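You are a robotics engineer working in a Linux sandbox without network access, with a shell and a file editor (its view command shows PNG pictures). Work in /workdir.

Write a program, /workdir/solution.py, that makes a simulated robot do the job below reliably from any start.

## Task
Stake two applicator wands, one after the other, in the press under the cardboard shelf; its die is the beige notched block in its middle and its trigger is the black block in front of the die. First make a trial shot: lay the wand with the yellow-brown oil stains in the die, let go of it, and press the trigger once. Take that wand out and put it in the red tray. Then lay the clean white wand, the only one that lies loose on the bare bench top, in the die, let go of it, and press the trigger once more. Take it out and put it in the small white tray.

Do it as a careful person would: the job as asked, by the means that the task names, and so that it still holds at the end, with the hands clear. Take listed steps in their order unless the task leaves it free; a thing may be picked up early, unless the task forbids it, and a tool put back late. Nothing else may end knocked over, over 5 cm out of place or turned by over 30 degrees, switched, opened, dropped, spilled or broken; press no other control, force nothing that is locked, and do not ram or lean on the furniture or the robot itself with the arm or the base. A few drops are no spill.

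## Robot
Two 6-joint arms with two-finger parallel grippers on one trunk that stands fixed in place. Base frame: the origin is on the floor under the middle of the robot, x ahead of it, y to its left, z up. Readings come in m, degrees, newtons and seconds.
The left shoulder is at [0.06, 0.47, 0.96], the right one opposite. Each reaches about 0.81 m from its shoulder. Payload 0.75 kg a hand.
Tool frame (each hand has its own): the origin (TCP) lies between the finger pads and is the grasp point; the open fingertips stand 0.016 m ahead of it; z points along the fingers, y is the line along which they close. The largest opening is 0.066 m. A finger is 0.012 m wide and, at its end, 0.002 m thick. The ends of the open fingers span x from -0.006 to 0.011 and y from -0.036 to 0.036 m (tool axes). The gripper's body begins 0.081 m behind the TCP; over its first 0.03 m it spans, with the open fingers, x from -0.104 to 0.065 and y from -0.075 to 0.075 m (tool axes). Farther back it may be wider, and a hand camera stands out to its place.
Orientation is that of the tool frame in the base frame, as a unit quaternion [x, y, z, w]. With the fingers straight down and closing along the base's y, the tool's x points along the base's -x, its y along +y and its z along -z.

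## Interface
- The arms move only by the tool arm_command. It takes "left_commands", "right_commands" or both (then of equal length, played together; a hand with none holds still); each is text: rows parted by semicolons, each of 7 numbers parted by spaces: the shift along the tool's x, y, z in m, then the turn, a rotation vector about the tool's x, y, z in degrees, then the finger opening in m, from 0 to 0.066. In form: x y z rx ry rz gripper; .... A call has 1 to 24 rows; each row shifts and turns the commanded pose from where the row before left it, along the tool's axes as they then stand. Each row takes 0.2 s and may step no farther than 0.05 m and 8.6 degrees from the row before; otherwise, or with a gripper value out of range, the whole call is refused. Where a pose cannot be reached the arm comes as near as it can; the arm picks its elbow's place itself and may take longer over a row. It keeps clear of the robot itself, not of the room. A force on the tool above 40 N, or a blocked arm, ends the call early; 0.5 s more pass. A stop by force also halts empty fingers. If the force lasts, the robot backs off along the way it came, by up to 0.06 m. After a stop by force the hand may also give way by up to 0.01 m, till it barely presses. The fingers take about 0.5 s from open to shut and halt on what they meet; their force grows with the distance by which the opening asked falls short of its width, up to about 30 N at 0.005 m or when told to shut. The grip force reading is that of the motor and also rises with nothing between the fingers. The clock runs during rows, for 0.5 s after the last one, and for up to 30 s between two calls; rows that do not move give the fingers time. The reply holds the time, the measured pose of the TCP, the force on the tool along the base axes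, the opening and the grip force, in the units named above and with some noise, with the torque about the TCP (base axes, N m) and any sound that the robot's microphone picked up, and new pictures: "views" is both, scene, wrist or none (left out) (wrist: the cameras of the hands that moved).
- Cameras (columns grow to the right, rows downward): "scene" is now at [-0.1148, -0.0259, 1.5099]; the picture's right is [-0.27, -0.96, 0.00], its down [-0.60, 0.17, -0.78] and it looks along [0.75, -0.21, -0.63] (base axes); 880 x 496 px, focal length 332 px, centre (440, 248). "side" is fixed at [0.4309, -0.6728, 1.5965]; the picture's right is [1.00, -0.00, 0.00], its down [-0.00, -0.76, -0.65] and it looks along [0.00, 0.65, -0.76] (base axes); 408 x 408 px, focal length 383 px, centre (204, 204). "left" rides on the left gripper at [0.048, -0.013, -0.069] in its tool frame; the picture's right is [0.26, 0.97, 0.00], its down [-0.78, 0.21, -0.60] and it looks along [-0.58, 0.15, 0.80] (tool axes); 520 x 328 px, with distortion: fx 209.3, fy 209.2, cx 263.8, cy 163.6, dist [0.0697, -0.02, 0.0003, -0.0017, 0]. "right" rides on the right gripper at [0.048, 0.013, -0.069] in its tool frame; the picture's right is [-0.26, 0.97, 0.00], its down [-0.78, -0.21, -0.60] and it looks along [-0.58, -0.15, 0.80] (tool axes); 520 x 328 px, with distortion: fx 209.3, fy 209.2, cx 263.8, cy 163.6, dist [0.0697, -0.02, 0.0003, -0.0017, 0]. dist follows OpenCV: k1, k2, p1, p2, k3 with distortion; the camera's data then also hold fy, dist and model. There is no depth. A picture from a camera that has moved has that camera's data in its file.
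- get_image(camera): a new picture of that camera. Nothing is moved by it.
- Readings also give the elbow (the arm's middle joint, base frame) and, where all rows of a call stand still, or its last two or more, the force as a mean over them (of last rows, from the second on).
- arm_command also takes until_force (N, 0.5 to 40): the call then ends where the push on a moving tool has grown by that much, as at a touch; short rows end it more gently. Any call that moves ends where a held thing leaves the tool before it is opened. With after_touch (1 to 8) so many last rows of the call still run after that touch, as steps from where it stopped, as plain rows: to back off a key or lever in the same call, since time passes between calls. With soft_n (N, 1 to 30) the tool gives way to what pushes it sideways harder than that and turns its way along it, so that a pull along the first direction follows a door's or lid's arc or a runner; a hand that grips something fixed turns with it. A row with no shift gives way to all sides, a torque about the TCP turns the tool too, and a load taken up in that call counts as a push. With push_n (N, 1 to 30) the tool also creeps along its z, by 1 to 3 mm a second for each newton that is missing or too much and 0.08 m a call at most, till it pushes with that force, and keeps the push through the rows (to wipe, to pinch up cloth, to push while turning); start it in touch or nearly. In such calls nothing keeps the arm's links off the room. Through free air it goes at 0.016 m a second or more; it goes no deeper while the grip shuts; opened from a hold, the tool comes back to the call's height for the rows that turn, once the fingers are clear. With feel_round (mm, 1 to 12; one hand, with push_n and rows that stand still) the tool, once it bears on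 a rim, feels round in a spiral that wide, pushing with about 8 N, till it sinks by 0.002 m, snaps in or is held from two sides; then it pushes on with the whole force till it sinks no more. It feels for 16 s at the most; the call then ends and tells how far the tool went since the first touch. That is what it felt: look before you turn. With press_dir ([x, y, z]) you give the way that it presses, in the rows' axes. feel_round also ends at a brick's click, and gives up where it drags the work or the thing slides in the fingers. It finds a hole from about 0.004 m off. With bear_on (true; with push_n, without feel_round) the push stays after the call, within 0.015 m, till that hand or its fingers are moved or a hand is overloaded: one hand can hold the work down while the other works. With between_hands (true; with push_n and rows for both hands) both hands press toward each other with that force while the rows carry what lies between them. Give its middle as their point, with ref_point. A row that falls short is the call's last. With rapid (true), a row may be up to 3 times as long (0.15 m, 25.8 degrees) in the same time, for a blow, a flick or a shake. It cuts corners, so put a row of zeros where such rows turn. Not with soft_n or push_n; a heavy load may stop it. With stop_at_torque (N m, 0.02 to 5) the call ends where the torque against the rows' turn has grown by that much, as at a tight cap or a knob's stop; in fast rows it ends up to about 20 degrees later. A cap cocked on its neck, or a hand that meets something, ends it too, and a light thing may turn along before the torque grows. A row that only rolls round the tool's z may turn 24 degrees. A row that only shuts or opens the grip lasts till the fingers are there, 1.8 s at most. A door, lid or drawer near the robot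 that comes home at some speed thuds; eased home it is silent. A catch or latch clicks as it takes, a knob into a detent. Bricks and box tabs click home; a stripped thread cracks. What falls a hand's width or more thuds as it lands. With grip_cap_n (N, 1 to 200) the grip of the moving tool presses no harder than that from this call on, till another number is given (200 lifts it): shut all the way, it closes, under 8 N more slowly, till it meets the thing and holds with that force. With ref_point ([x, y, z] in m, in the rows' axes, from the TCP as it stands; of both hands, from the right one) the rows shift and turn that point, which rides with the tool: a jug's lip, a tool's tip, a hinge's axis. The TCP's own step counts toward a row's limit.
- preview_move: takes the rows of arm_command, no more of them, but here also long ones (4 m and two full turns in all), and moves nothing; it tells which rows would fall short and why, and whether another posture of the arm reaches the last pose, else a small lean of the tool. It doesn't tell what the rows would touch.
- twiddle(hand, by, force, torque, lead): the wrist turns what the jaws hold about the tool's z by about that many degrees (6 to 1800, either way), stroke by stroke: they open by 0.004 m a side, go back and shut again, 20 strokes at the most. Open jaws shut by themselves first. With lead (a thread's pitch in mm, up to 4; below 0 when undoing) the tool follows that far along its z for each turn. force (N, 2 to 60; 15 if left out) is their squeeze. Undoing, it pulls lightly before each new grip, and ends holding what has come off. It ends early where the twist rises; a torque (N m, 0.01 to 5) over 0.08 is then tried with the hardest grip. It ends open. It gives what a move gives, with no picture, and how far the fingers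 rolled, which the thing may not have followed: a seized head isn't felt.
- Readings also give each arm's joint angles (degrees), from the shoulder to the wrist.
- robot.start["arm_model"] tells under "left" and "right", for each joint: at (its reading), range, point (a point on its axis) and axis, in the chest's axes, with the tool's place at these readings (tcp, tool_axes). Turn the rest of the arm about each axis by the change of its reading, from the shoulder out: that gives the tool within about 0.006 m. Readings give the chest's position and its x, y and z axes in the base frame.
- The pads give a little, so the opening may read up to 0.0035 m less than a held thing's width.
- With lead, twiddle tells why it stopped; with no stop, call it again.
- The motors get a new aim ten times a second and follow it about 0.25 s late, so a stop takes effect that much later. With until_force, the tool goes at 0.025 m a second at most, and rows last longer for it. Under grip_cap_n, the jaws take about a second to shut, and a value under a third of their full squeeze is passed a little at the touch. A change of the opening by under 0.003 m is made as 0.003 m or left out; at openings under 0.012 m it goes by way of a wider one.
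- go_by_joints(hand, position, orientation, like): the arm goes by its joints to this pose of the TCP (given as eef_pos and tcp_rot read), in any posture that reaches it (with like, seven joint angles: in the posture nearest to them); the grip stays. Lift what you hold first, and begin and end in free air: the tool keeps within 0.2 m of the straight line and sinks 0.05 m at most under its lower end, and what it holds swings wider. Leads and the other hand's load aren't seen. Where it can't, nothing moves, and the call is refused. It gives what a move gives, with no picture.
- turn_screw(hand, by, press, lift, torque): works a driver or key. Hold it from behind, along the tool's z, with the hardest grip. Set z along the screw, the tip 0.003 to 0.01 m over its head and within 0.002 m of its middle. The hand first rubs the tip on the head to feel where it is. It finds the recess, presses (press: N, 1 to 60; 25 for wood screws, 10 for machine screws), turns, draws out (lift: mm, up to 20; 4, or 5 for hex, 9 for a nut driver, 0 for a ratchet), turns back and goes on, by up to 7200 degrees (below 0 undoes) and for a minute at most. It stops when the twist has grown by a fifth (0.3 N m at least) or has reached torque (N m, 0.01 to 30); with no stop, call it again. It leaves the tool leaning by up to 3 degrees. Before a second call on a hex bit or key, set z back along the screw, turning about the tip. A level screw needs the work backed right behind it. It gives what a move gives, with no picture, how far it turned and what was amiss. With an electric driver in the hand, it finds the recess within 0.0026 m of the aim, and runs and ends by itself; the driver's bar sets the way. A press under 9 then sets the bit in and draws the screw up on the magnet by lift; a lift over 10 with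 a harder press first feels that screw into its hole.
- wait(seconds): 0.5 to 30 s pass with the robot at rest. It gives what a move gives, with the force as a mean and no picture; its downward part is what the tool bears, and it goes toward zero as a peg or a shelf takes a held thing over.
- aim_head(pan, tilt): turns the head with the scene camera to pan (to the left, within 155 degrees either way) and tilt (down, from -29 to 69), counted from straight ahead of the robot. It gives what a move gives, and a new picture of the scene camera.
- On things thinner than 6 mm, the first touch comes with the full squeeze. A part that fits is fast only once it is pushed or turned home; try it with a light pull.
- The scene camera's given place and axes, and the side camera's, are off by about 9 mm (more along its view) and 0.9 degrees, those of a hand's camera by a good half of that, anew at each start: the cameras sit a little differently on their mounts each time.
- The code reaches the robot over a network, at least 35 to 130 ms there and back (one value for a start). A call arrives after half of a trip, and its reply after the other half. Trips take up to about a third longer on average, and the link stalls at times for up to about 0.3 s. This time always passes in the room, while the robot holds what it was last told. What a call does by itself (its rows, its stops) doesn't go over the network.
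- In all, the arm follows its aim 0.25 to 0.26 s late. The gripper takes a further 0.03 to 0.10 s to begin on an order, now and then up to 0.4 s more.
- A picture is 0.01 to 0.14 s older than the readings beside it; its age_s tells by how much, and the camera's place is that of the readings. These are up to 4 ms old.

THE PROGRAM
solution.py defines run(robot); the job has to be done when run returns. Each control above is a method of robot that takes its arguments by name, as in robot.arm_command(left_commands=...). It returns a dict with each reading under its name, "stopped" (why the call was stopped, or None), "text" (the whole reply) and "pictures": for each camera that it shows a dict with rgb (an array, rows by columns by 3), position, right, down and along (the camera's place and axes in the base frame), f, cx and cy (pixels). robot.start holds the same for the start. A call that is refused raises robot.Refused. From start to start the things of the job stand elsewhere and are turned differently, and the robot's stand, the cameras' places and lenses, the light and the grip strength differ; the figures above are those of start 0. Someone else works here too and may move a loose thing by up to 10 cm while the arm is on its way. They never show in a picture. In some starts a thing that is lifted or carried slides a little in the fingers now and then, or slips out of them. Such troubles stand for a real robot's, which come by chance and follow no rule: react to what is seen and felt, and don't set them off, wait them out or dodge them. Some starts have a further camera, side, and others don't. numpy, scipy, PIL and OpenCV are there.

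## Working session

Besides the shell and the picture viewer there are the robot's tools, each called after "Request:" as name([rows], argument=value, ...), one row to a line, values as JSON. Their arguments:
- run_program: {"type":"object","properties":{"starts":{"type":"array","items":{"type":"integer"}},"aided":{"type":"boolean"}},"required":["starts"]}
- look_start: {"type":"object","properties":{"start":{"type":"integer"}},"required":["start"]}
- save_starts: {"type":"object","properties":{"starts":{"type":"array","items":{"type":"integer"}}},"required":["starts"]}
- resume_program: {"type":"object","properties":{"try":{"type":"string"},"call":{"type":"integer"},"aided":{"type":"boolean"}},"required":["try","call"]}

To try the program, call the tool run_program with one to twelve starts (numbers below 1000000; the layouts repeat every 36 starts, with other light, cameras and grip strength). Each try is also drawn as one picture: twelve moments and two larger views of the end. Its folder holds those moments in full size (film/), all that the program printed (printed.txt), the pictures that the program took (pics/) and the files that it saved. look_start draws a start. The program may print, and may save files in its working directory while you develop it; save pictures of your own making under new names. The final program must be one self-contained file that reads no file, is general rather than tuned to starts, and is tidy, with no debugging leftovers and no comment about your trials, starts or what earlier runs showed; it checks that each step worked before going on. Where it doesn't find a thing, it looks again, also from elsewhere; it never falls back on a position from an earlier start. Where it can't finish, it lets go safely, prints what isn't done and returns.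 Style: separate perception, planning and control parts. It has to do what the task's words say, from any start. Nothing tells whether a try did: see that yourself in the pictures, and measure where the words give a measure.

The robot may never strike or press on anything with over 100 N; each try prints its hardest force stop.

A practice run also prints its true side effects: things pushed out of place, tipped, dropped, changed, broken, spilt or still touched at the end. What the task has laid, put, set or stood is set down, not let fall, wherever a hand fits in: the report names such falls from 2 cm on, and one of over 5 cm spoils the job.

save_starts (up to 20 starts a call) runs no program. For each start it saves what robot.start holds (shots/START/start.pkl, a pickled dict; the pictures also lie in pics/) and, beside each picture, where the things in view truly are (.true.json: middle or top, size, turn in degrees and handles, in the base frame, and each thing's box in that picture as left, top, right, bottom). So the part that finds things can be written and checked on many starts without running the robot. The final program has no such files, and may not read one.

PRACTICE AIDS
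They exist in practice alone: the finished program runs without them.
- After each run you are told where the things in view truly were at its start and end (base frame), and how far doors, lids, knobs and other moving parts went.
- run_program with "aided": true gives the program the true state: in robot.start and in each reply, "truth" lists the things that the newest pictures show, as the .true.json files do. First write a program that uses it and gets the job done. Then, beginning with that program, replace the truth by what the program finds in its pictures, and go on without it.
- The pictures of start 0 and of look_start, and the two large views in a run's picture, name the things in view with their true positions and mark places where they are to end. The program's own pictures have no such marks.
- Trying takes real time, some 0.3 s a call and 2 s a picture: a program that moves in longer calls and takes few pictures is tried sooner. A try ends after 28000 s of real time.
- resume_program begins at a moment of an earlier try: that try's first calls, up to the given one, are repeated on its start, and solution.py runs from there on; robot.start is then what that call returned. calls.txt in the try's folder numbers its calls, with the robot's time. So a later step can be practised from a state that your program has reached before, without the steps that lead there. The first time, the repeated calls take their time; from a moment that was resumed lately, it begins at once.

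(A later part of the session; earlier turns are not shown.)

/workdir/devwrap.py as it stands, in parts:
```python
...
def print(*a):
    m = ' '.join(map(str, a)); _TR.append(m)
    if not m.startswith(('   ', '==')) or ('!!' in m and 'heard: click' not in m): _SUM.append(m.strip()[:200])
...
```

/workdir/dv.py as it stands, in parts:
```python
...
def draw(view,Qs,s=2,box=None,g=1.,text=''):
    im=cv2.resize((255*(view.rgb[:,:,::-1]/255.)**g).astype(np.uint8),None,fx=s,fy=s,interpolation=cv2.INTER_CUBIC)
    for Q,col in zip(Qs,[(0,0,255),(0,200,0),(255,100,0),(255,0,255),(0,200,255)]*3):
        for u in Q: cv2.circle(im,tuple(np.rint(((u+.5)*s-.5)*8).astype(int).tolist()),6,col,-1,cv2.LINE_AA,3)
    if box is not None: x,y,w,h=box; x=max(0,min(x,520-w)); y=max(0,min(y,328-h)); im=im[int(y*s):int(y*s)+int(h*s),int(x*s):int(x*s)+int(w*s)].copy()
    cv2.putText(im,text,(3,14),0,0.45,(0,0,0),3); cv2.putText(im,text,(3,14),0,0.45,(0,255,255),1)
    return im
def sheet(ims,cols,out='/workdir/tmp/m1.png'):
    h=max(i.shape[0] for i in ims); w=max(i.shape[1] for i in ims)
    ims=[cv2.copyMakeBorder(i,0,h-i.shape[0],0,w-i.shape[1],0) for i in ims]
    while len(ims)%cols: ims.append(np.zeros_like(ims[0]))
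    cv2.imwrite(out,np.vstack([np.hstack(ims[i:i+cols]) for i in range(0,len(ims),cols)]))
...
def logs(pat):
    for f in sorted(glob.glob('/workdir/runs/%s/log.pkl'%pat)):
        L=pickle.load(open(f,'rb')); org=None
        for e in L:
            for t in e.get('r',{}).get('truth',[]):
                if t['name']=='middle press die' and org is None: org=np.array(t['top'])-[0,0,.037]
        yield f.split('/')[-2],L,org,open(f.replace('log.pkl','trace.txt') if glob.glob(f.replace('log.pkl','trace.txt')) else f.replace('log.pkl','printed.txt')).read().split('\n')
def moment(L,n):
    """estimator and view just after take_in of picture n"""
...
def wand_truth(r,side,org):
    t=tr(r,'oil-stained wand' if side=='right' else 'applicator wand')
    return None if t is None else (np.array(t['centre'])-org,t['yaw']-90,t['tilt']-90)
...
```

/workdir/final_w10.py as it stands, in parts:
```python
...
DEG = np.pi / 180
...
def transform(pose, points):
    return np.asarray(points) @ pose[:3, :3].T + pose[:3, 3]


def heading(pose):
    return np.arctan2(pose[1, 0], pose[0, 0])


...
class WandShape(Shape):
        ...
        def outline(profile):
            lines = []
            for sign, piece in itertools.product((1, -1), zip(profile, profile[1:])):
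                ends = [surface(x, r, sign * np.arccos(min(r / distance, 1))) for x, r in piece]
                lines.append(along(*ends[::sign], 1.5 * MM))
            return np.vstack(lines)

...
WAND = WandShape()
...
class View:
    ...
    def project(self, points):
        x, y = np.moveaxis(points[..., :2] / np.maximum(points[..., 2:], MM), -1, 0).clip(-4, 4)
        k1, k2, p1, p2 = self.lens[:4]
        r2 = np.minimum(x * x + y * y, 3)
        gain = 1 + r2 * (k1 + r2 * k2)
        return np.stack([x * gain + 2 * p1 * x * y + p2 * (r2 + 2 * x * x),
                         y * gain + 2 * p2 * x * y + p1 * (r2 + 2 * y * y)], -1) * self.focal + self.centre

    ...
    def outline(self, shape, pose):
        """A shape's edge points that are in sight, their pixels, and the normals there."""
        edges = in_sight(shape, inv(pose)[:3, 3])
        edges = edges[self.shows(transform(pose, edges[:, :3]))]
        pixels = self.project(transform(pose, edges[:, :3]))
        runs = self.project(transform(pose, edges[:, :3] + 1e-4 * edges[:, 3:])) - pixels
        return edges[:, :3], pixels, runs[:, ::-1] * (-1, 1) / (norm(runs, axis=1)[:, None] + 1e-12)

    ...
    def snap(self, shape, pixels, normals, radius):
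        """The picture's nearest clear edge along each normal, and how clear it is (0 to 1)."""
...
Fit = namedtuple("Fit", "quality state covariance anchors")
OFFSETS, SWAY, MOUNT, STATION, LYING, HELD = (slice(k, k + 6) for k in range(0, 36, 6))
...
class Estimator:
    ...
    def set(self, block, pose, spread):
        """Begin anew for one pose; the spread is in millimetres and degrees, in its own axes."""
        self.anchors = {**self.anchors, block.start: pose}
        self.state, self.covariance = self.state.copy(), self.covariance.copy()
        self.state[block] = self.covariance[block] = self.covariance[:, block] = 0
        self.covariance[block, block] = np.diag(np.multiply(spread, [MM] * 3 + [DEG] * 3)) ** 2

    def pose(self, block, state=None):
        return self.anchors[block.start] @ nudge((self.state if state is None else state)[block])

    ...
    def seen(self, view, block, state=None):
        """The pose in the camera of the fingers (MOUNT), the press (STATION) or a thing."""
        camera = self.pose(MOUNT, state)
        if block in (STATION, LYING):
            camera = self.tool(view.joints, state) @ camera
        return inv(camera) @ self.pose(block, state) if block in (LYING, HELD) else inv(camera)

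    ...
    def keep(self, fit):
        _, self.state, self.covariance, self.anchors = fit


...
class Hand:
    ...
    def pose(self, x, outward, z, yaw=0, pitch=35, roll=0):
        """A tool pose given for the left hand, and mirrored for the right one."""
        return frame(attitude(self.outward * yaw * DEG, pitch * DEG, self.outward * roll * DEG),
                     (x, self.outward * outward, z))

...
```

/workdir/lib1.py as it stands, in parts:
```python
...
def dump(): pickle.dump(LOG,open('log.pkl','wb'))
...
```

```bash
cd /workdir && cat pl.py dv.py devwrap.py; ls runs | tail -30; grep -n "wand\|Setback\|setback" runs/041_start60020/trace.txt | tail -80
```

```text
import sys,glob,pickle
import numpy as np
from PIL import Image,ImageDraw
# pl.py run:n,n [crop]
ims=[]
for a in sys.argv[1:]:
    r,ns=a.split(':'); log=pickle.load(open(glob.glob('runs/'+r)[0]+'/log.pkl','rb'))
    for n in map(int,ns.split(',')):
        for e in log:
            if e['n']==n and 'r' in e:
                for k,p in e['r']['pictures'].items():
                    im=Image.fromarray(np.asarray(p['rgb'])); ImageDraw.Draw(im).text((4,4),'%s #%d %s'%(r[-5:],n,k),fill=(255,0,0)); ims.append(im)
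C=min(3,len(ims)); W,H=520,328
out=Image.new('RGB',(C*W,H*((len(ims)+C-1)//C)))
for i,im in enumerate(ims): out.paste(im.resize((W,H)),(i%C*W,i//C*H))
out.save('tmp/seq.png')
import pickle, json, glob, time, sys
exec(''.join(open(f).read() for f in sorted(glob.glob('/workdir/src/[1-5]_*.py'))))
np.set_printoptions(precision=3, suppress=True, linewidth=170)
def draw(view,Qs,s=2,box=None,g=1.,text=''):
    im=cv2.resize((255*(view.rgb[:,:,::-1]/255.)**g).astype(np.uint8),None,fx=s,fy=s,interpolation=cv2.INTER_CUBIC)
    for Q,col in zip(Qs,[(0,0,255),(0,200,0),(255,100,0),(255,0,255),(0,200,255)]*3):
        for u in Q: cv2.circle(im,tuple(np.rint(((u+.5)*s-.5)*8).astype(int).tolist()),6,col,-1,cv2.LINE_AA,3)
    if box is not None: x,y,w,h=box; x=max(0,min(x,520-w)); y=max(0,min(y,328-h)); im=im[int(y*s):int(y*s)+int(h*s),int(x*s):int(x*s)+int(w*s)].copy()
    cv2.putText(im,text,(3,14),0,0.45,(0,0,0),3); cv2.putText(im,text,(3,14),0,0.45,(0,255,255),1)
    return im
def sheet(ims,cols,out='/workdir/tmp/m1.png'):
    h=max(i.shape[0] for i in ims); w=max(i.shape[1] for i in ims)
    ims=[cv2.copyMakeBorder(i,0,h-i.shape[0],0,w-i.shape[1],0) for i in ims]
    while len(ims)%cols: ims.append(np.zeros_like(ims[0]))
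    cv2.imwrite(out,np.vstack([np.hstack(ims[i:i+cols]) for i in range(0,len(ims),cols)]))
def tr(r,name):
    for t in r.get('truth',[]):
        if t['name']==name: return t
def true_start(s,name):
    for f in glob.glob('/workdir/shots/%d/pics/*.true.json'%(s%36)):
        for t in json.load(open(f))['things']:
            if t['name']==name: return t
U6=np.array([1000]*3+[180/np.pi]*3)
def dataset():
    for o in pickle.load(open('/workdir/tmp/set.pkl','rb')):
        if o['k']==0: est=Estimator(o['side'],o['st'])
        est.keep(Fit(*o['after'])); v=View(o['r'],o['side']); v.cover(v.fingers,est.seen(v,MOUNT)); yield o,est,v
def true_wand(s,side,org):
    w=true_start(s,'oil-stained wand' if side=='right' else 'applicator wand'); H=(w['yaw']-90)*DEG
    return frame(rot_z(H),np.array(w['centre'])-.017*np.array([np.cos(H),np.sin(H),0])-org)
def logs(pat):
    for f in sorted(glob.glob('/workdir/runs/%s/log.pkl'%pat)):
        L=pickle.load(open(f,'rb')); org=None
        for e in L:
            for t in e.get('r',{}).get('truth',[]):
                if t['name']=='middle press die' and org is None: org=np.array(t['top'])-[0,0,.037]
        yield f.split('/')[-2],L,org,open(f.replace('log.pkl','trace.txt') if glob.glob(f.replace('log.pkl','trace.txt')) else f.replace('log.pkl','printed.txt')).read().split('\n')
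def moment(L,n):
    """estimator and view just after take_in of picture n"""
    e=[e for e in L if e['n']==n and 'r' in e][0]; side=[k for k in e['r']['pictures'] if k in('left','right')][0]; v=View(e['r'],side)
    est=Estimator(side,L[0]['r']); now=[t for t in L if t['name']=='track' and t['side']==side and t['n']==n]
    later=[t for t in now if t['block'] not in (MOUNT,HELD) and 'before' in t]
    ts=[t for t in L if t['name']=='track' and t['side']==side and t['ok'] and (t['n']<n or t['n']==n and t['block'] in(MOUNT,HELD))]
    est.keep(Fit(*(later[0]['before'] if later else ts[-1]['fit']))); est.last_joints=v.joints
    v.cover(v.fingers,est.seen(v,MOUNT))
    if any(t['holding'] for t in now): v.cover(WAND,est.seen(v,HELD))
    return est,v,e['r']
def wand_truth(r,side,org):
    t=tr(r,'oil-stained wand' if side=='right' else 'applicator wand')
    return None if t is None else (np.array(t['centre'])-org,t['yaw']-90,t['tilt']-90)
def pics_after(T,key):
    """numbers of pictures within each section of the trace that begins with key"""
    import re; out=[]; cur=None
    for l in T:
        if l.startswith('=='): 
            cur=[] if key in l else None
            if cur is not None: out.append(cur)
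        elif cur is not None:
            m=re.match(r'\s+#(\d+) (lying|tray|held|press)',l)
            if m and int(m.group(1)) not in cur: cur.append(int(m.group(1)))
    return out


# ---------------- development wrapper (not part of the final program) ----------------
import pickle as _pk, traceback as _tb, time as _time
np.set_printoptions(precision=1, suppress=True, linewidth=200)
import builtins as _b
_TR = []; _SUM = []
def print(*a):
    m = ' '.join(map(str, a)); _TR.append(m)
    if not m.startswith(('   ', '==')) or ('!!' in m and 'heard: click' not in m): _SUM.append(m.strip()[:200])
_LOG = []; _S = dict(n=0, truth={}, org=None, q=0, hands={})
def _ypr(T):
    a = Rotation.from_matrix(T[:3, :3] @ np.diag([1., -1, -1])).as_euler('ZXY', degrees=True)
    return '(%s y%.0f p%.0f r%.0f)' % (T[:3, 3] * 1000, a[0], -a[2], a[1])
def _wp(T): return '(%s h%.1f d%.1f)' % (T[:3, 3] * 1000, heading(T) / DEG, -np.arcsin(T[2, 0]) / DEG)
def _truth(r):
    for t in r.get('truth', []) or []: _S['truth'][t['name']] = dict(t, n=_S['n'])
    if _S['org'] is None and 'middle press die' in _S['truth']: _S['org'] = np.array(_S['truth']['middle press die']['top']) - [0, 0, .037]
def _tw(side):
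    t = _S['truth'].get(_S.get('wand') or ('oil-stained wand' if side == 'right' else 'applicator wand'))
    if t is None or _S['org'] is None or t['n'] != _S['n']: return None
    return np.array(t['centre']) - _S['org'], t.get('yaw', 0) - 90, t.get('tilt')
class _Proxy:
    def __init__(s, robot): s._r = robot; s.start = robot.start; s.Refused = robot.Refused; _truth(robot.start)
    def __getattr__(s, name):
        f = getattr(s._r, name)
        def g(**k):
            r = f(**k); _S['n'] += 1; _truth(r); _LOG.append(dict(n=_S['n'], name=name, args=k, r=r))
            extra = [l for l in r['text'].split('\n') if not l.startswith(('time', 'left', 'right', 'chest', 'head', 'stops so far'))] if name != 'get_image' else []
            if 'click' in r['text']: _SUM.append('CLICK#%d' % _S['n'])
            if r.get('stopped') or extra: print('   #%d !! %s %s' % (_S['n'], r.get('stopped'), ' | '.join(extra)[:300]))
            return r
        return g
def _wrap(cls, name, after=None, before=None):
    f = getattr(cls, name)
    def g(self, *a, **k):
        if before: before(self, *a, **k)
        out = f(self, *a, **k)
        if after: after(self, out, *a, **k)
        return out
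    setattr(cls, name, g)
_wrap(Hand, '__init__', after=lambda s, o, robot, side: _S['hands'].__setitem__(side, s))
for _n in ('find_press', 'find_tray', 'find_wand', 'take_loose', 'take_from_die', 'put_down', 'release', 'lay_in_die', 'press_trigger', 'lay_in_tray', 'lies_in_tray', 'over_die', 'get_clear'):
    if hasattr(Hand, _n): _wrap(Hand, _n, before=lambda s, *a, _n=_n, **k: print('== %s %s #%d' % (s.side, _n, _S['n'])))
def _after_match(o, fit, view, shape, block, *a, **k):
    e = o.estimator; s = _S['hands'][e.side]; was = e.snapshot(); e.keep(fit)
    _LOG.append(dict(n=_S['n'], name='track', side=s.side, block=block, shape=getattr(shape, 'name', type(shape).__name__), fit=tuple(fit), before=tuple(was), ok=True, q=fit.quality, holding=s.holding, obstacles=dict(s.planner.obstacles)))
    m = '   #%d %s q%.2f' % (_S['n'], {MOUNT.start: 'fing', STATION.start: 'press', LYING.start: 'lying' if shape is WAND else 'tray', HELD.start: 'held'}[block.start], fit.quality)
    if isinstance(shape, WandShape):
        W = e.pose(LYING) if block == LYING else s.tool @ e.pose(HELD)
        m += ' ' + _wp(W)
        t = _tw(_S.get('cur') or s.side)
        if t: m += ' true %s err %s tilt %s' % ((t[0] * 1000).round().astype(int), (transform(W, [.0165, 0, 0]) - t[0]) * 1000, t[2])
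        m += ' intool %s' % (transform(inv(s.tool) @ W, [0, 0, 0]) * 1000)
    elif block == LYING: m += ' ' + _wp(e.pose(LYING))
    elif block == STATION: m += ' tool ' + _ypr(s.tool)
    e.keep(was)
    if block == MOUNT and fit.quality > .7: return
    print(m)
_wrap(Observer, 'match', after=_after_match)
_wrap(Observer, 'follow_held', before=lambda o, v: _S.__setitem__('h0', o.estimator.pose(HELD)), after=lambda o, _, v: (lambda d: (abs(d[4]) > .06 or abs(d[0]) > .004) and print('SLID#%d x%.0f d%.0f' % (_S['n'], d[0] * 1000, d[4] / DEG)))(step_of(inv(_S['h0']) @ o.estimator.pose(HELD))))
_wrap(Observer, 'find_press', after=lambda o, ok, *a: print('   #%d wide press %s' % (_S['n'], ok)))
_wrap(Observer, 'looks_like', after=lambda o, ok, v, st: print('   looks_like %s %s' % (st, ok)))
for _n in ('sink', 'slide', 'travel'):
    _wrap(Hand, _n, before=lambda s, *a, **k: _S.__setitem__('n0', _S['n']), after=lambda s, o, goal, *a, _n=_n, **k: print('   #%d %s(%d) %s err %s rot %.1f e%.0f' % (_S['n'], _n, _S['n'] - _S['n0'], _ypr(goal), (s.tool[:3, 3] - goal[:3, 3]) * 1000, norm(step_of(inv(goal) @ s.tool)[3:]) / DEG, s.arm.joints[2] / DEG)))
_wrap(Hand, 'set_fingers', after=lambda s, o, w: w == 0 and s.arm.gap > .004 and print('   #%d fingers -> %.1f force %s' % (_S['n'], s.arm.gap * 1000, s.arm.reply[s.side + '_grip_force'])))
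def _note(tag):
    def f(s, o, *a, **k):
        side = _S.get('cur') or s.side
        t = _S['truth'].get('oil-stained wand' if side == 'right' else 'applicator wand')
        if t and _S['org'] is not None: _SUM.append('%s#%d %s t%s%s' % (tag, _S['n'], ((np.array(t['centre']) - _S['org']) * 1000).round().astype(int), t.get('tilt'), '' if t['n'] == _S['n'] else '(old)'))
        else: _SUM.append('%s#%d' % (tag, _S['n']))
    return f
_wrap(Staking, 'carry_out', before=lambda s: _S.__setitem__('cur', s.hand.side))
_wrap(Hand, 'see_in_die', after=_note('die'))
_wrap(Hand, 'lies_in_tray', after=_note('tray'))
def _cb(a, due, goal, braced=False):
    h = _S['hands'][a.side]; _S['cr'] = (h.tool[:3, 3], h.estimator.tool(goal)[:3, 3], braced)
def _ca(a, o, *r, **k):
    p, g, b = _S['cr']; n = _S['hands'][a.side].tool[:3, 3]; print('   #%d creep%s ask %s got %s' % (_S['n'], 'B' * int(b), (g - p) * 1000, (n - p) * 1000))
_wrap(Arm, 'creep', before=_cb, after=_ca)
_wrap(Arm, 'lift_off', before=lambda a, h: _S.__setitem__('lo', (_S['hands'][a.side].tool[:3, 3], _S['n'])), after=lambda a, o, h: print('   #%d lift_off(%d) got %s e%.0f' % (_S['n'], _S['n'] - _S['lo'][1], (_S['hands'][a.side].tool[:3, 3] - _S['lo'][0]) * 1000, a.joints[2] / DEG)))
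_run = run
def run(robot):
    _LOG.append(dict(n=0, name='start', r=robot.start)); t0 = _time.process_time()
    try: _run(_Proxy(robot))
    except Exception: print(_tb.format_exc()[-900:])
    _pk.dump(_LOG, open('log.pkl', 'wb')); print('calls', _S['n'], 'cpu %.0f' % (_time.process_time() - t0))
    open('trace.txt', 'w').write('\n'.join(_TR) + '\n'); _b.print(' | '.join(_SUM))
032_start50035
032_start50042
033_start51013
033_start51016
033_start51020
033_start51026
033_start51030
033_start51032
033_start51040
033_start51042
033_start51045
033_start51046
034_start51020
035_start51020
036_start50035
036_start51013
036_start51016
036_start51020
036_start51030
037_start50035
038_start50035
039_start50035
040_start60013
040_start60014
040_start60015
040_start60017
041_start60016
041_start60020
041_start60023
041_start60043
14:== right find_wand #12
328:== left find_wand #275
340:   setback the wand is not where it was
347:== left find_wand #290
354:   setback the wand is not where it was
361:== left find_wand #304
377:   setback the wand is not where it was
386:== left find_wand #331
393:   setback the wand is not where it was
400:== left find_wand #341
407:   setback the wand is not where it was
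414:== left find_wand #355
421:   setback the wand is not where it was
```

```bash
cd /workdir && sed -n 320,425p runs/041_start60020/trace.txt | cut -c1-200; python pl.py 041_start60020:278,286,299,313,325,336,350
```

```text
   #272 press q0.68 tool ([-28.1  48.7 109.1] y-0 p35 r-6)
== left find_tray #272
   #273 travel(1) ([ 40. 390. 200.] y15 p38 r0) err [-2.  -2.1 -1.4] rot 0.8 e85
   #275 tray q1.00 ([110.6 380.6  -0.1] h0.1 d-0.0)
   #275 tray q0.29 ([  6.4 374.4  -1.2] h90.0 d0.0)
   #275 tray q0.28 ([  6.5 374.   -1.2] h-90.0 d-0.0)
   #275 tray q0.29 ([  6.1 251.4  -0.3] h90.0 d-0.0)
   #275 tray q1.00 ([110.6 380.6  -0.1] h0.1 d-0.0)
== left find_wand #275
   #276 travel(1) ([-40. 310. 130.] y5 p35 r0) err [-0.2 -1.   4.3] rot 0.6 e100
   #277 lying q0.87 ([ 23.4 313.8   7.6] h-161.0 d0.4) true [  9 309   9] err [-1.2 -0.6 -1.5] tilt 90 intool [-20.9   0.4 140.3]
   looks_like False True
== left take_loose #277
   #280 travel(3) ([ 15.9 330.5  65.2] y-161 p-30 r18) err [-1.  -2.7  0.8] rot 0.8 e94
   #281 lying q0.67 ([ 20.4 316.4   9.9] h-161.1 d-2.5) true [  9 309   9] err [-4.2  2.1  1.6] tilt 90 intool [25.9  5.  49.7]
   #282 travel(1) ([ 21.1 315.2  68. ] y-161 p-30 r2) err [-1.5 -0.1  0.3] rot 0.4 e82
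   #283 lying q0.60 ([ 24.2 317.2   7.5] h-161.8 d1.8) true [  9 309   9] err [-0.4  3.  -2.1] tilt 90 intool [27.7  4.  57.1]
   #283 lying q0.62 ([ 22.4 316.    9. ] h-159.9 d-0.0) true [  9 309   9] err [-2.1  1.3  0. ] tilt 90 intool [28.5  3.  53.2]
   #285 slide(1) ([ 19.  320.2  45.2] y-160 p-30 r8) err [-0.4 -3.3  1.1] rot 0.5 e87
   #286 lying q0.50 ([ 22.1 316.1   9. ] h-159.8 d-0.0) true [  9 309   9] err [-2.4  1.4  0. ] tilt 90 intool [15.2  2.5 32.8]
   setback the wand is not where it was
== left get_clear #286
== left over_die #287
   #289 travel(2) ([-22.8  13.4  99.8] y0 p35 r-14) err [-1.  -0.8 -0.8] rot 0.5 e40
   #290 press q0.70 tool ([-25.   11.9  97.4] y0 p34 r-14)
   #290 lying q0.41 ([-12.9   4.   46. ] h0.7 d-0.0) true [  9 309   9] err [  -5.4 -304.8   37. ] tilt 90 intool [-19.4  -4.5  49.5]
   #290 lying q0.39 ([-12.  -15.1  53.1] h-1.7 d5.4) true [  9 309   9] err [  -4.6 -324.6   42.5] tilt 90 intool [-17.4  15.8  48. ]
== left find_wand #290
   #291 travel(1) ([-40. 310. 130.] y5 p35 r0) err [ 0.2 -3.4  2.5] rot 0.8 e100
   #296 lying q0.96 ([ 24.9 313.3   7.4] h-160.6 d0.0) true [  9 309   9] err [ 0.3 -1.2 -1.6] tilt 90 intool [-20.9  -2.  141. ]
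   looks_like False True
== left take_loose #296
   #298 travel(2) ([ 12.9 342.2  95. ] y-161 p-30 r20) err [-1.5 -2.1  0.5] rot 0.6 e97
   #299 lying q0.39 ([ 25.  314.1   9.3] h-152.7 d-0.4) true [  9 309   9] err [ 1.3 -2.4  0.5] tilt 90 intool [40.1  1.7 80.3]
   setback the wand is not where it was
== left get_clear #299
== left over_die #300
   #303 travel(3) ([-22.8  13.4  99.8] y0 p35 r-14) err [0.8 1.6 0.5] rot 0.3 e41
   #304 press q0.70 tool ([-22.7  14.5  99.2] y0 p35 r-14)
   #304 lying q0.42 ([-12.5  -0.   46.1] h-0.5 d0.0) true [  9 309   9] err [  -5.  -309.2   37.1] tilt 90 intool [-22.8   1.1  51.1]
   #304 lying q0.37 ([-12.1 -18.7  46.9] h2.4 d-1.3) true [  9 309   9] err [  -4.7 -327.    38.3] tilt 90 intool [-24.7  19.5  54.4]
== left find_wand #304
   #305 travel(1) ([-40. 310. 130.] y5 p35 r0) err [-0.6 -3.4  4. ] rot 0.8 e100
   #313 lying q0.91 ([ 24.9 313.7   7.8] h-160.3 d0.5) true [  9 309   9] err [ 0.3 -0.8 -1.4] tilt 90 intool [-21.   -2.6 142.5]
   looks_like False True
== left take_loose #313
   #316 travel(3) ([ 17.1 330.3  65.2] y-160 p-30 r18) err [-1.8 -1.8  1.2] rot 0.9 e95
   #317 lying q0.67 ([ 21.5 316.3   9.9] h-161.1 d-1.8) true [  9 309   9] err [-3.1  1.9  1.4] tilt 90 intool [26.4  4.3 50.2]
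   #318 travel(1) ([ 21.2 319.   67.7] y-160 p-30 r6) err [-0.8 -0.3  1.9] rot 0.3 e85
   #319 lying q0.74 ([ 19.8 315.   10.5] h-160.5 d-3.5) true [  9 309   9] err [-4.7  0.5  2.5] tilt 90 intool [30.9  3.  50.3]
   #319 lying q0.65 ([ 21.8 315.5   9. ] h-160.9 d-0.0) true [  9 309   9] err [-2.8  1.1  0. ] tilt 90 intool [30.1  3.4 53.1]
   #321 slide(1) ([ 19.  318.6  45.3] y-161 p-30 r6) err [-0.2 -1.3  2. ] rot 0.7 e86
   #322 lying q0.51 ([ 21.9 315.6   9. ] h-161.2 d-0.1) true [  9 309   9] err [-2.7  1.3  0. ] tilt 90 intool [17.   1.6 34. ]
   #323 creep ask [  0.4   0.3 -10.4] got [ -0.7  -0.1 -10.7]
   #324 creep ask [ 1.3  0.1 -3.3] got [-0.3  0.1 -5.3]
   #324 sink(2) ([ 19.6 317.4  32.3] y-161 p-30 r6) err [-1.6  0.1 -1.4] rot 0.3 e86
   #325 lying q0.46 ([ 21.4 315.6   9. ] h-161.1 d-0.1) true [  9 309   9] err [-3.2  1.3  0. ] tilt 90 intool [ 8.7 -0.7 20.3]
   setback the wand is not where it was
== left get_clear #325
   #326 lift_off(1) got [ 0.8 -0.1  1.6] e86
   #327 slide(1) ([ 16.5 322.   75.8] y-161 p-30 r6) err [ 0.1 -2.1  1.7] rot 0.7 e86
== left over_die #328
   #330 travel(2) ([-22.8  13.4  99.8] y0 p35 r-14) err [-0.8  0.   0.4] rot 0.2 e41
   #331 press q0.70 tool ([-24.2  13.4  98.9] y0 p35 r-14)
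   #331 lying q0.44 ([-12.8   4.1  46.1] h0.8 d-0.0) true [  9 309   9] err [  -5.3 -304.7   37.1] tilt 90 intool [-21.2  -3.5  50.5]
   #331 lying q0.41 ([-11.6   4.7  49.6] h-1.0 d-13.3) true [  9 309   9] err [  -4.5 -304.6   44.4] tilt 90 intool [-18.2  -3.2  48.2]
== left find_wand #331
   #332 travel(1) ([-40. 310. 130.] y5 p35 r0) err [-0.7 -2.1  4. ] rot 0.9 e100
   #333 lying q0.94 ([ 25.3 313.1   7.6] h-160.8 d-0.3) true [  9 309   9] err [ 0.7 -1.4 -1.3] tilt 90 intool [-20.7  -1.8 142.3]
   looks_like False True
== left take_loose #333
   #335 travel(2) ([ 13.4 342.1  95. ] y-161 p-30 r20) err [-2.2 -1.1  0.6] rot 1.1 e97
   #336 lying q0.37 ([ 25.4 314.7   9. ] h-162.8 d0.8) true [  9 309   9] err [ 0.6  0.9 -0.2] tilt 90 intool [39.8  2.4 81.7]
   setback the wand is not where it was
== left get_clear #336
== left over_die #337
   #340 travel(3) ([-22.8  13.4  99.8] y0 p35 r-14) err [0.1 2.4 0.4] rot 0.4 e42
   #341 press q0.70 tool ([-23.2  15.3  99.1] y0 p35 r-14)
   #341 lying q0.45 ([-12.6   4.2  46.1] h0.4 d-0.0) true [  9 309   9] err [  -5.1 -304.6   37.1] tilt 90 intool [-22.2  -2.   50.5]
   #341 lying q0.38 ([-12.3 -18.6  47.1] h2.3 d-1.5) true [  9 309   9] err [  -4.8 -326.9   38.6] tilt 90 intool [-24.6  20.4  54.3]
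== left find_wand #341
   #342 travel(1) ([-40. 310. 130.] y5 p35 r0) err [0.5 0.5 2.1] rot 0.9 e100
   #347 lying q0.91 ([ 25.1 312.9   7.7] h-160.7 d0.2) true [  9 309   9] err [ 0.5 -1.6 -1.4] tilt 90 intool [-20.5   2.  140.1]
   looks_like False True
== left take_loose #347
   #349 travel(2) ([ 13.2 341.9  95. ] y-161 p-30 r20) err [-0.5 -1.3  0.6] rot 0.8 e97
   #350 lying q0.43 ([ 26.  314.6   9. ] h-159.7 d2.0) true [  9 309   9] err [ 1.6 -0.1 -0.6] tilt 90 intool [40.9  2.9 80.9]
   setback the wand is not where it was
== left get_clear #350
== left over_die #351
   #354 travel(3) ([-22.8  13.4  99.8] y0 p35 r-14) err [ 0.3  2.4 -0.7] rot 0.4 e42
   #355 press q0.72 tool ([-23.   15.8  97.9] y0 p35 r-14)
   #355 lying q0.44 ([-12.6   4.3  46. ] h0.3 d-0.0) true [  9 309   9] err [  -5.1 -304.6   37. ] tilt 90 intool [-21.9  -1.5  49.5]
   #355 lying q0.38 ([-12.  -18.1  47.5] h2.9 d-3.6) true [  9 309   9] err [  -4.5 -326.3   39.5] tilt 90 intool [-23.8  20.6  53.1]
== left find_wand #355
   #356 travel(1) ([-40. 310. 130.] y5 p35 r0) err [-1.1 -2.7  2.7] rot 0.8 e100
   #357 lying q0.96 ([ 25.  313.2   7.7] h-160.6 d-0.2) true [  9 309   9] err [ 0.5 -1.3 -1.2] tilt 90 intool [-19.7  -2.4 141.8]
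   looks_like False True
== left take_loose #357
   #359 travel(2) ([ 13.  342.1  95. ] y-161 p-30 r20) err [-2.8 -0.7  0.7] rot 0.5 e97
   #360 lying q0.36 ([ 25.6 314.3   8.9] h-161.1 d2.3) true [  9 309   9] err [ 1.  -0.  -0.7] tilt 90 intool [40.   1.1 82.2]
   setback the wand is not where it was
== left get_clear #360
== left over_die #361
   #364 travel(3) ([-22.8  13.4  99.8] y0 p35 r-14) err [-1.5  1.5 -1.5] rot 0.3 e42
   #365 press q0.69 tool ([-24.6  14.7  97.3] y0 p35 r-14)
```

```bash
cd /workdir && python pl.py 041_start60020:277,281,286,299,325,336
```

```text
(no output)
```

View /workdir/tmp/seq.png

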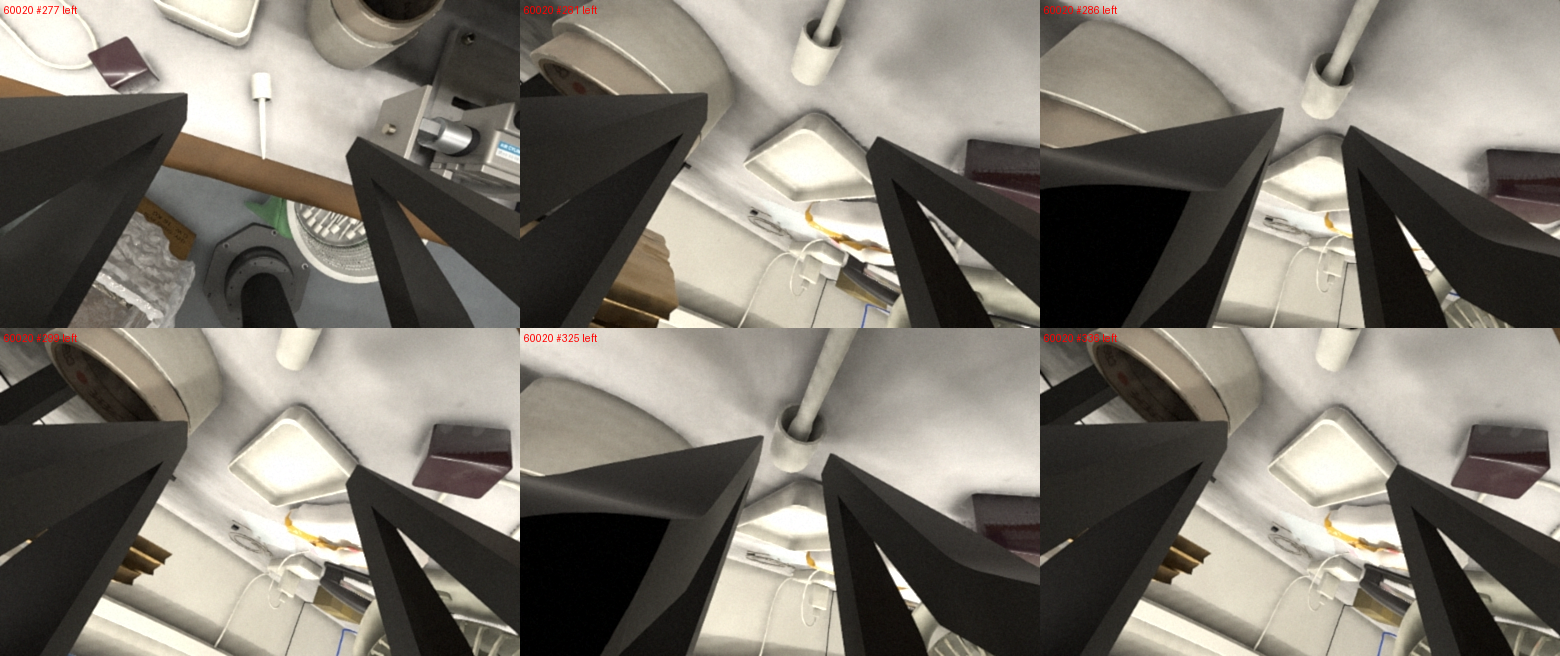

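```bash
cd /workdir && cat > t65.py <<'E'
from dv import *
ims=[]
for a in sys.argv[1:]:
    r,ns=a.split(':')
    for name,L,org,T in logs(r):
        for n in map(int,ns.split(',')):
            est,v,rep=moment(L,n)
            ts=[t for t in L if t['name']=='track' and t['n']==n and t['block']==LYING]
            est.keep(Fit(*ts[-1]['fit'])); pose=est.seen(v,LYING)
            pts,px,nr=v.outline(WAND,pose); sp,cl=v.snap(WAND,px,nr,1.5); miss=((px-sp)*nr).sum(1)
            good=(cl>.6)&(abs(miss)<.8); off=(cl>.6)&~good; weak=cl<=.6
            c=v.project(transform(pose,[[.01,0,0]]))[0]
            ims.append(draw(v,[px[off],px[good],px[weak]],4,(int(c[0])-60,int(c[1])-75,120,150),text='%d q%.2f d%.0f g%d o%d w%d'%(n,ts[-1]['q'],norm(pose[:3,3])*1000,good.sum(),off.sum(),weak.sum())))
sheet(ims,4)
E
python t65.py 041_start60020:281,286,322,325; grep -n -B3 "not where" runs/036_start51020/trace.txt runs/036_start50035/trace.txt | grep lying | cut -c1-190
```

```text
runs/036_start51020/trace.txt-184-   #158 lying q0.47 ([ 21.8 316.    9. ] h-160.0 d-0.0) true [ 10 309   9] err [-3.7  1.4  0. ] tilt 90 intool [ 9.8 -1.8 19.1]
runs/036_start51020/trace.txt-202-   #170 lying q0.60 ([ 26.3 318.    8. ] h-160.6 d2.3) true [ 10 309   9] err [ 0.7  3.5 -1.7] tilt 90 intool [23.   8.1 52.7]
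runs/036_start51020/trace.txt-218-   #180 lying q0.60 ([ 25.8 317.7   8.4] h-160.7 d1.9) true [ 10 309   9] err [ 0.2  3.2 -1.2] tilt 90 intool [22.7  7.5 52.8]
runs/036_start50035/trace.txt-180-   #155 lying q0.66 ([ 22.6 314.   10.1] h-160.6 d6.3) true [ 10 309   9] err [-2.8 -0.5 -0.7] tilt 90 intool [45.3  5.  79.8]
runs/036_start50035/trace.txt-182-   #158 lying q0.44 ([ 23.4 314.4  10.2] h-162.7 d6.3) true [ 10 309   9] err [-2.3  0.5 -0.6] tilt 90 intool [18.5  4.6 36.4]
runs/036_start50035/trace.txt-210-   #178 lying q0.46 ([ 25.  314.5   9. ] h-160.2 d-0.0) true [ 10 309   9] err [-0.5 -0.1  0. ] tilt 90 intool [ 7.9 -0.2 20.5]
```

View /workdir/tmp/m1.png

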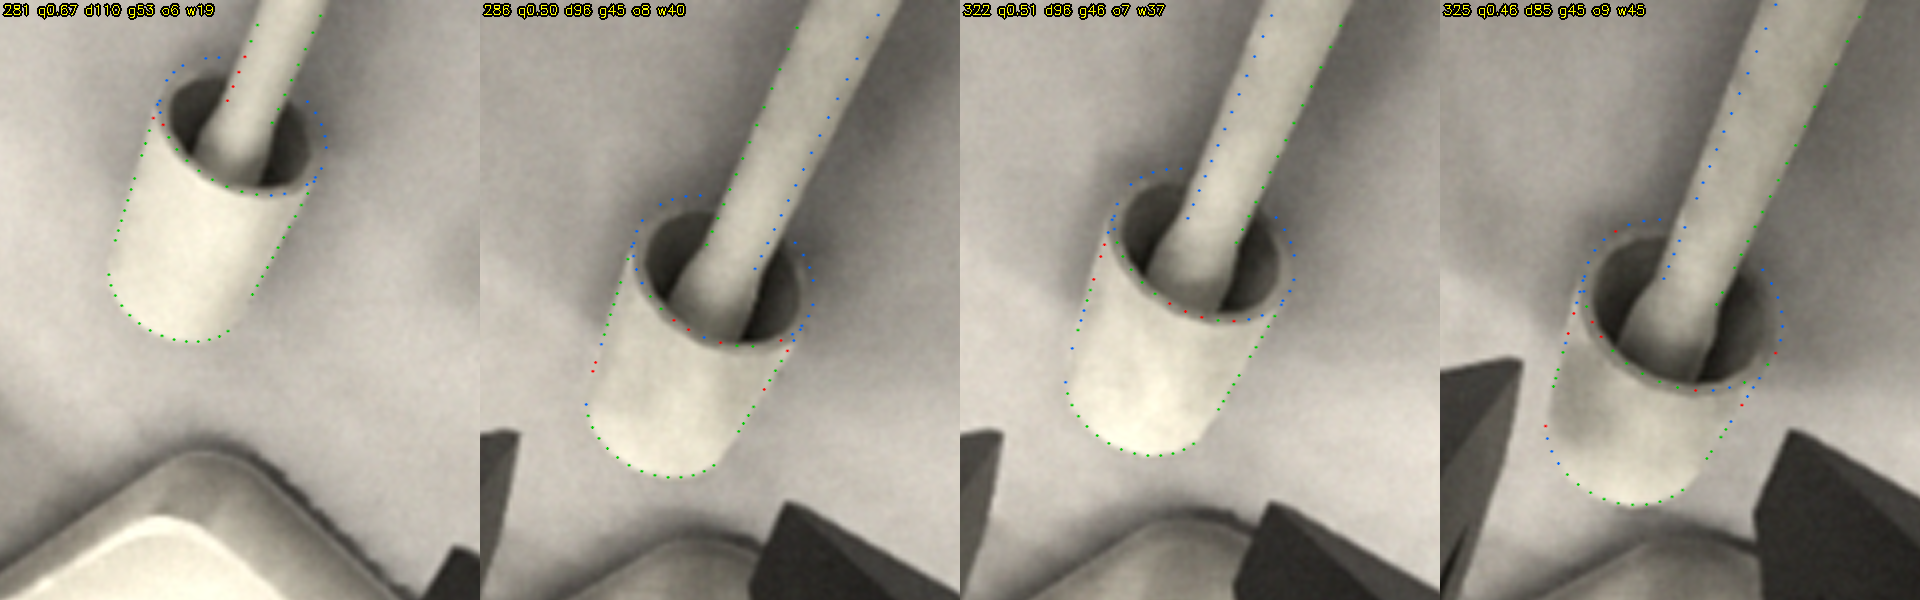

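```bash
cd /workdir && cat src/1_geometry.py | sed -n 1,154p | grep -n -i "stem\|cap_\|WAND_" ; cat src/4_control.py; ls runs/*/log.pkl | wc -l; du -sh runs; df -h /workdir | tail -1
```

```text
136:CAP_RADIUS, CAP_HALF = 9 * MM, 10.5 * MM
137:STEM_PROFILE = MM * np.array([[10.5, 2.5], [43.5, 2.35], [51.5, 2.25], [59.5, 1.85], [64.8, 1.1]])  # x, radius
138:WAND_TIP = 65.5 * MM
139:WAND_LEAN = 6.3 * DEG  # a loose wand lies either level or leaning this much on its tip


# ======================================================================================
# Control
# ======================================================================================
SHOULDER_JOINT, ELBOW = 1, 2
BRACE = 0.25 * DEG  # taken off the shoulder's lead, this keeps the arm from sagging
GRIP_FORCE = 12


def slack(joints):
    """How far each joint's command must lead for it to move forth, and for it to move back."""
    lifting = -2.95 + 0.0145 * joints[ELBOW] / DEG  # a straighter arm weighs more on the shoulder
    return DEG * np.array([[0.1, 0.4, 0.15, 0.15, 0.15, 0.15], [-0.1, lifting, -0.35, -0.15, -0.15, -0.15]])


class Arm:
    """Moves one arm through joint readings, leading each joint by what its friction takes."""

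    def __init__(self, robot, side):
        self.robot, self.side = robot, side
        self.reply = robot.start
        self.command = read_pose(self.reply, side)
        self.opening = WIDE_OPEN
        self.clicks = 0  # heard, and not yet accounted for

    @property
    def joints(self):
        return inverse(self.side, read_pose(self.reply, self.side))

    @property
    def gap(self):
        return self.reply[self.side + "_opening"]

    def play(self, aims, **options):
        """Command these poses in turn. Tells whether the arm ran through without a stop."""
        rows = []
        for aim in aims:
            whole = step_of(inv(self.command) @ aim)
            for left in range(1 + int(max(norm(whole[:3]) / 0.045, norm(whole[3:]) / (8.2 * DEG))), 0, -1):
                step = step_of(inv(self.command) @ aim) / left
                self.command = self.command @ nudge(step)
                rows.append(" ".join(f"{value:.6f}" for value in (*step[:3], *step[3:] / DEG, self.opening)))
        for first in range(0, len(rows), 24):
            self.reply = self.robot.arm_command(**{self.side + "_commands": "; ".join(rows[first:first + 24])},
                                                **options)
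            self.clicks += any(line.startswith("heard") and "click" in line
                               for line in self.reply["text"].splitlines())
            if self.reply["stopped"] or "out of reach" in self.reply["text"]:
                self.command = read_pose(self.reply, self.side)
                return False
        return True

    def follow(self, path):
        """Go through these joint readings."""
        here = self.joints
        lead = inverse(self.side, self.command) - here
        aims = []
        for joints in path:
            forth, back = joints > here + 0.1 * DEG, joints < here - 0.1 * DEG
            lead = np.select([forth, back], slack(joints), lead)
            aims.append(forward(self.side, joints + lead))
            here = np.where(forth | back, joints, here)
        return self.play(aims + aims[-1:])

    def creep(self, due, goal, braced=False):
        """A short step between two joint readings that also makes up for the arm's miss of the first.

        No joint is given a new lead, so none overshoots. The elbow, which would need long moves
        for small misses, leaves its share of the miss to the other joints. If the step is braced,
        the shoulder stays where it is.
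        """
        miss = due - self.joints
        there = inv(forward(self.side, due))
        effects = np.array([step_of(there @ forward(self.side, due + step)) / 1e-5
                            for step in np.eye(6) * 1e-5]).T * np.repeat([1.0, 0.03], 3)[:, None]
        shares = np.linalg.lstsq(np.delete(effects, ELBOW, 1), effects[:, ELBOW], rcond=None)[0]
        step = goal - due + miss + np.insert(shares, ELBOW, -1) * miss[ELBOW]
        if braced:
            step[SHOULDER_JOINT] = -BRACE
        start = inverse(self.side, self.command)
        aims = [forward(self.side, start + step * share) for share in (0.5, 1, 1)]
        return self.play(aims)

    def lift_off(self, height):
        """Raise the hand by the shoulder alone. With its slack taken up, the hand cannot dip as it sets off."""
        joints, command = self.joints, inverse(self.side, self.command)
        goal = forward(self.side, joints)[2, 3] + height
        command[SHOULDER_JOINT] = min(command[SHOULDER_JOINT], (joints + slack(joints)[1])[SHOULDER_JOINT])
        for _ in range(10):
            self.play([forward(self.side, command)] * 3)
            if read_pose(self.reply, self.side)[2, 3] > goal:
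                break
            command[SHOULDER_JOINT] -= 0.3 * DEG

    def set_fingers(self, opening):
        self.opening = opening
        return self.play([self.command] * 4, grip_cap_n=GRIP_FORCE)

    def picture(self, takes):
        """The exposure varies and glare hides white things, so this is the least glaring of some takes."""
        views = []
        while len(views) < takes and all(view.glare.mean() > 0.03 for view in views):
            self.play([self.command], views="wrist")
            views.append(View(self.reply, self.side))
        return min(views, key=lambda view: view.glare.mean())
109
6.8G	runs
/dev/vda        252G   10G   72G  13% /
```

```bash
cd /workdir && ls runs/*/log.pkl | sed 's/runs\///; s/\/log.pkl//' | tr '\n' ' '; sed -n 95,154p src/1_geometry.py
```

```text
005_start0 006_start0 007_start0 007_start11 007_start4 008_start0 009_start121 009_start122 009_start123 009_start124 009_start127 009_start139 010_start1 011_start1 013_start1 014_start1 015_start1 017_start1 018_start0 018_start11 018_start2 018_start3 018_start4 018_start5 019_start1 020_start36 020_start40 020_start41 020_start47 020_start64 020_start67 021_start1001 021_start10010 021_start2002 021_start3003 021_start4004 021_start5005 021_start6006 021_start7007 021_start8008 021_start9009 022_start10010 022_start2002 022_start40 022_start47 022_start67 022_start9009 023_start10010 023_start2002 023_start40 023_start47 023_start67 024_start20011 024_start20102 024_start20203 024_start20304 024_start20405 024_start20506 025_start20011 025_start47 025_start49 025_start69 026_start30024 026_start30026 026_start30028 026_start30032 026_start30037 026_start30038 026_start30042 026_start30046 026_start30052 026_start30058 028_start30032 028_start30042 028_start40001 028_start40014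 029_start41004 029_start41005 029_start41006 029_start41007 029_start41008 029_start41009 030_start41008 030_start41010 030_start41011 030_start41012 030_start41013 030_start41015 031_start42007 031_start42009 031_start42010 031_start42014 031_start42016 031_start42023 031_start42025 031_start42034 036_start50035 036_start51013 036_start51016 036_start51020 036_start51030 040_start60013 040_start60014 040_start60015 040_start60017 041_start60016 041_start60020 041_start60023 041_start60043     """The joint angles for a pose in the base frame; the elbow is straight if it is too far."""
    wrist = pose[:3, 3] - HAND * pose[:3, 2] - SHOULDER[side]
    reach = norm(wrist)
    cosine = (reach ** 2 - UPPER_ARM ** 2 - FOREARM ** 2) / (2 * UPPER_ARM * FOREARM)
    elbow = np.arccos(np.clip(cosine, -1, 1))
    azimuth = np.arctan2(wrist[1], wrist[0])
    shoulder = np.arccos(wrist[2] / reach) - np.arctan2(
        FOREARM * np.sin(elbow), UPPER_ARM + FOREARM * np.cos(elbow))
    hand = (rot_z(azimuth) @ rot_y(shoulder + elbow)).T @ pose[:3, :3]
    return np.array([azimuth, shoulder, elbow, np.arctan2(hand[1, 2], hand[0, 2]),
                     np.arccos(np.clip(hand[2, 2], -1, 1)), np.arctan2(hand[2, 1], -hand[2, 0])])


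def read_pose(reply, side):
    return frame(Rotation.from_quat(reply[side + "_tcp_rot"]).as_matrix(), reply[side + "_eef_pos"])


# The shapes of the things. Boxes are given as x from, x to, y from, y to, z from, z to.
DIE = MM * np.array([
    [16.8, 34.9, 4.0, 24.5, 10.4, 51.0],
    [16.8, 34.9, -12.7, -4.0, 10.4, 51.0],
    [16.8, 34.9, -29.0, -17.2, 10.4, 51.0],
    [16.8, 34.9, -54.5, -34.6, 10.4, 51.0],
    [16.8, 34.9, -54.5, 24.5, 10.4, 44.1]])
TRIGGER = MM * np.array([-23.1, 1.5, -35.9, 12.0, 10.4, 37.0])
BACK_STOP = MM * np.array([51.3, 57.1, -37.6, 5.7, 11.2, 66.0])
BRACKETS = MM * np.array([[4.5, 51.5, 62.4, 85.7, 12.1, 78.3], [4.5, 51.5, -115.9, -91.8, 12.1, 78.3]])
BASE_PLATE = MM * np.array([-37, 130, -172, 143, 0, 10.7])
WORKPLACE = np.vstack([DIE, TRIGGER, BACK_STOP, BRACKETS, BASE_PLATE, MM * np.array([
    [-65, 900, -1200, 1200, -60, 0],                                  # bench top
    [-27, 60, 62, 211, 0, 26], [-27, 60, -237, -92, 0, 26],           # feet and bolts
    [4, 72, 87, 211, 0, 70], [4, 72, -237, -115, 0, 70],              # cylinders
    [35, 75, 90, 141, 0, 125], [35, 75, -169, -120, 0, 125],          # air fittings
    [-20, 52, 203, 213, 0, 65], [-20, 52, -239, -229, 0, 65],         # guards
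    [-20, 4, 120, 211, 0, 43], [-20, 4, -237, -150, 0, 43],
    [70, 432, -270, 340, 121, 150], [105, 432, -265, 315, 146, 260],  # loose shelf and its load
    [72, 432, -237, 204, 0, 125], [72, 432, 204, 296, 0, 65],         # under the shelf
    [225, 300, -355, -265, 0, 70],                                    # air valve
    [-18, 18, 402, 438, 0, 27], [60, 210, 450, 550, 0, 42],           # odds and ends
    [-30, 125, 550, 700, 0, 190]])])                                  # fan

CAP_RADIUS, CAP_HALF = 9 * MM, 10.5 * MM
STEM_PROFILE = MM * np.array([[10.5, 2.5], [43.5, 2.35], [51.5, 2.25], [59.5, 1.85], [64.8, 1.1]])  # x, radius
WAND_TIP = 65.5 * MM
WAND_LEAN = 6.3 * DEG  # a loose wand lies either level or leaning this much on its tip
TRAY_FLOOR = 3 * MM

FINGER_END = 15.7 * MM                  # tool z of the fingers' ends
FINGER_SPAN = (-1.2 * MM, 8.5 * MM)     # tool x of the ends' lower and upper corner
FINGER_FLARE = (-0.36, 0.2)             # how those two edges run out in x, per length
FINGER_GAPE, FINGER_SWELL = 0.1, 0.44   # how the inner and the outer face run out in y
FINGER_THICKNESS = 2 * MM


def floor_under(points):
    """The height of the bench or of what stands on it under each point; -1 beyond the bench."""
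    boxes = WORKPLACE[WORKPLACE[:, 4] < 0.1]
    places = points[..., None, :2]
    over = ((places > boxes[:, 0:4:2]) & (places < boxes[:, 1:4:2])).all(-1)
    return np.where(over, boxes[:, 5], -1).max(-1)
```

```bash
cd /workdir && cat > t66.py <<'E'
from dv import *
out=[]
for pat in ('02[4-9]_*','03*','04*'):
  for name,L,org,T in logs(pat):
    if org is None: continue
    seen=set()
    for t in reversed(L):
        if t['name']!='track' or t['block']!=LYING or t['shape']!='WandShape' or t['n'] in seen or 'before' not in t: continue
        seen.add(t['n'])
        try: est,v,rep=moment(L,t['n'])
        except Exception as e: continue
        tw=wand_truth(rep,t['side'],org)
        est.keep(Fit(*t['fit'])); W=est.pose(LYING)
        ok=tw is not None and norm((transform(W,[.0165,0,0])-tw[0])[:2])<.007 and abs((heading(W)/DEG-tw[1]+180)%360-180)<6
        e=[e for e in L if e['n']==t['n'] and 'r' in e][0]
        r={k:x for k,x in e['r'].items() if k not in('text','truth','pictures')}; r['pictures']={t['side']:e['r']['pictures'][t['side']]}
        out.append(dict(run=name,n=t['n'],side=t['side'],r=r,st={**{k:x for k,x in L[0]['r'].items() if k.startswith(t['side'])},'pictures':{t['side']:{k:x for k,x in L[0]['r']['pictures'][t['side']].items() if k!='rgb'}}},fit=t['fit'],before=t['before'],q=t['q'],ok=ok,tw=tw,holding=t['holding']))
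    print(name,len(out),end='; ',flush=True)
pickle.dump(out,open('tmp/set66.pkl','wb'))
E
time python t66.py
```

```text
025_start20011 36; 025_start47 72; 025_start49 108; 025_start69 144; 026_start30024 180; 026_start30026 216; 026_start30028 253; 026_start30032 290; 026_start30037 326; 026_start30038 362; 026_start30042 431; 026_start30046 468; 026_start30052 505; 026_start30058 541; 028_start30032 580; 028_start30042 619; 028_start40001 655; 028_start40014 691; 029_start41004 737; 029_start41005 783; 029_start41006 833; 029_start41007 926; 029_start41008 981; 029_start41009 1065; 030_start41008 1120; 030_start41010 1187; 030_start41011 1279; 030_start41012 1339; 030_start41013 1379; 030_start41015 1467; 031_start42007 1513; 031_start42009 1549; 031_start42010 1585; 031_start42014 1621; 031_start42016 1657; 031_start42023 1693; 031_start42025 1729; 031_start42034 1765; 036_start50035 1843; 036_start51013 1879; 036_start51016 1916; 036_start51020 1961; 036_start51030 1997; 040_start60013 1997; 040_start60014 1997; 040_start60015 1997; 040_start60017 1997; 041_start60016 2076; 041_start60020 2130; 041_start60023 2179; 041_start60043 2260; 
real	0m22.205s
user	0m17.454s
sys	0m4.189s
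```

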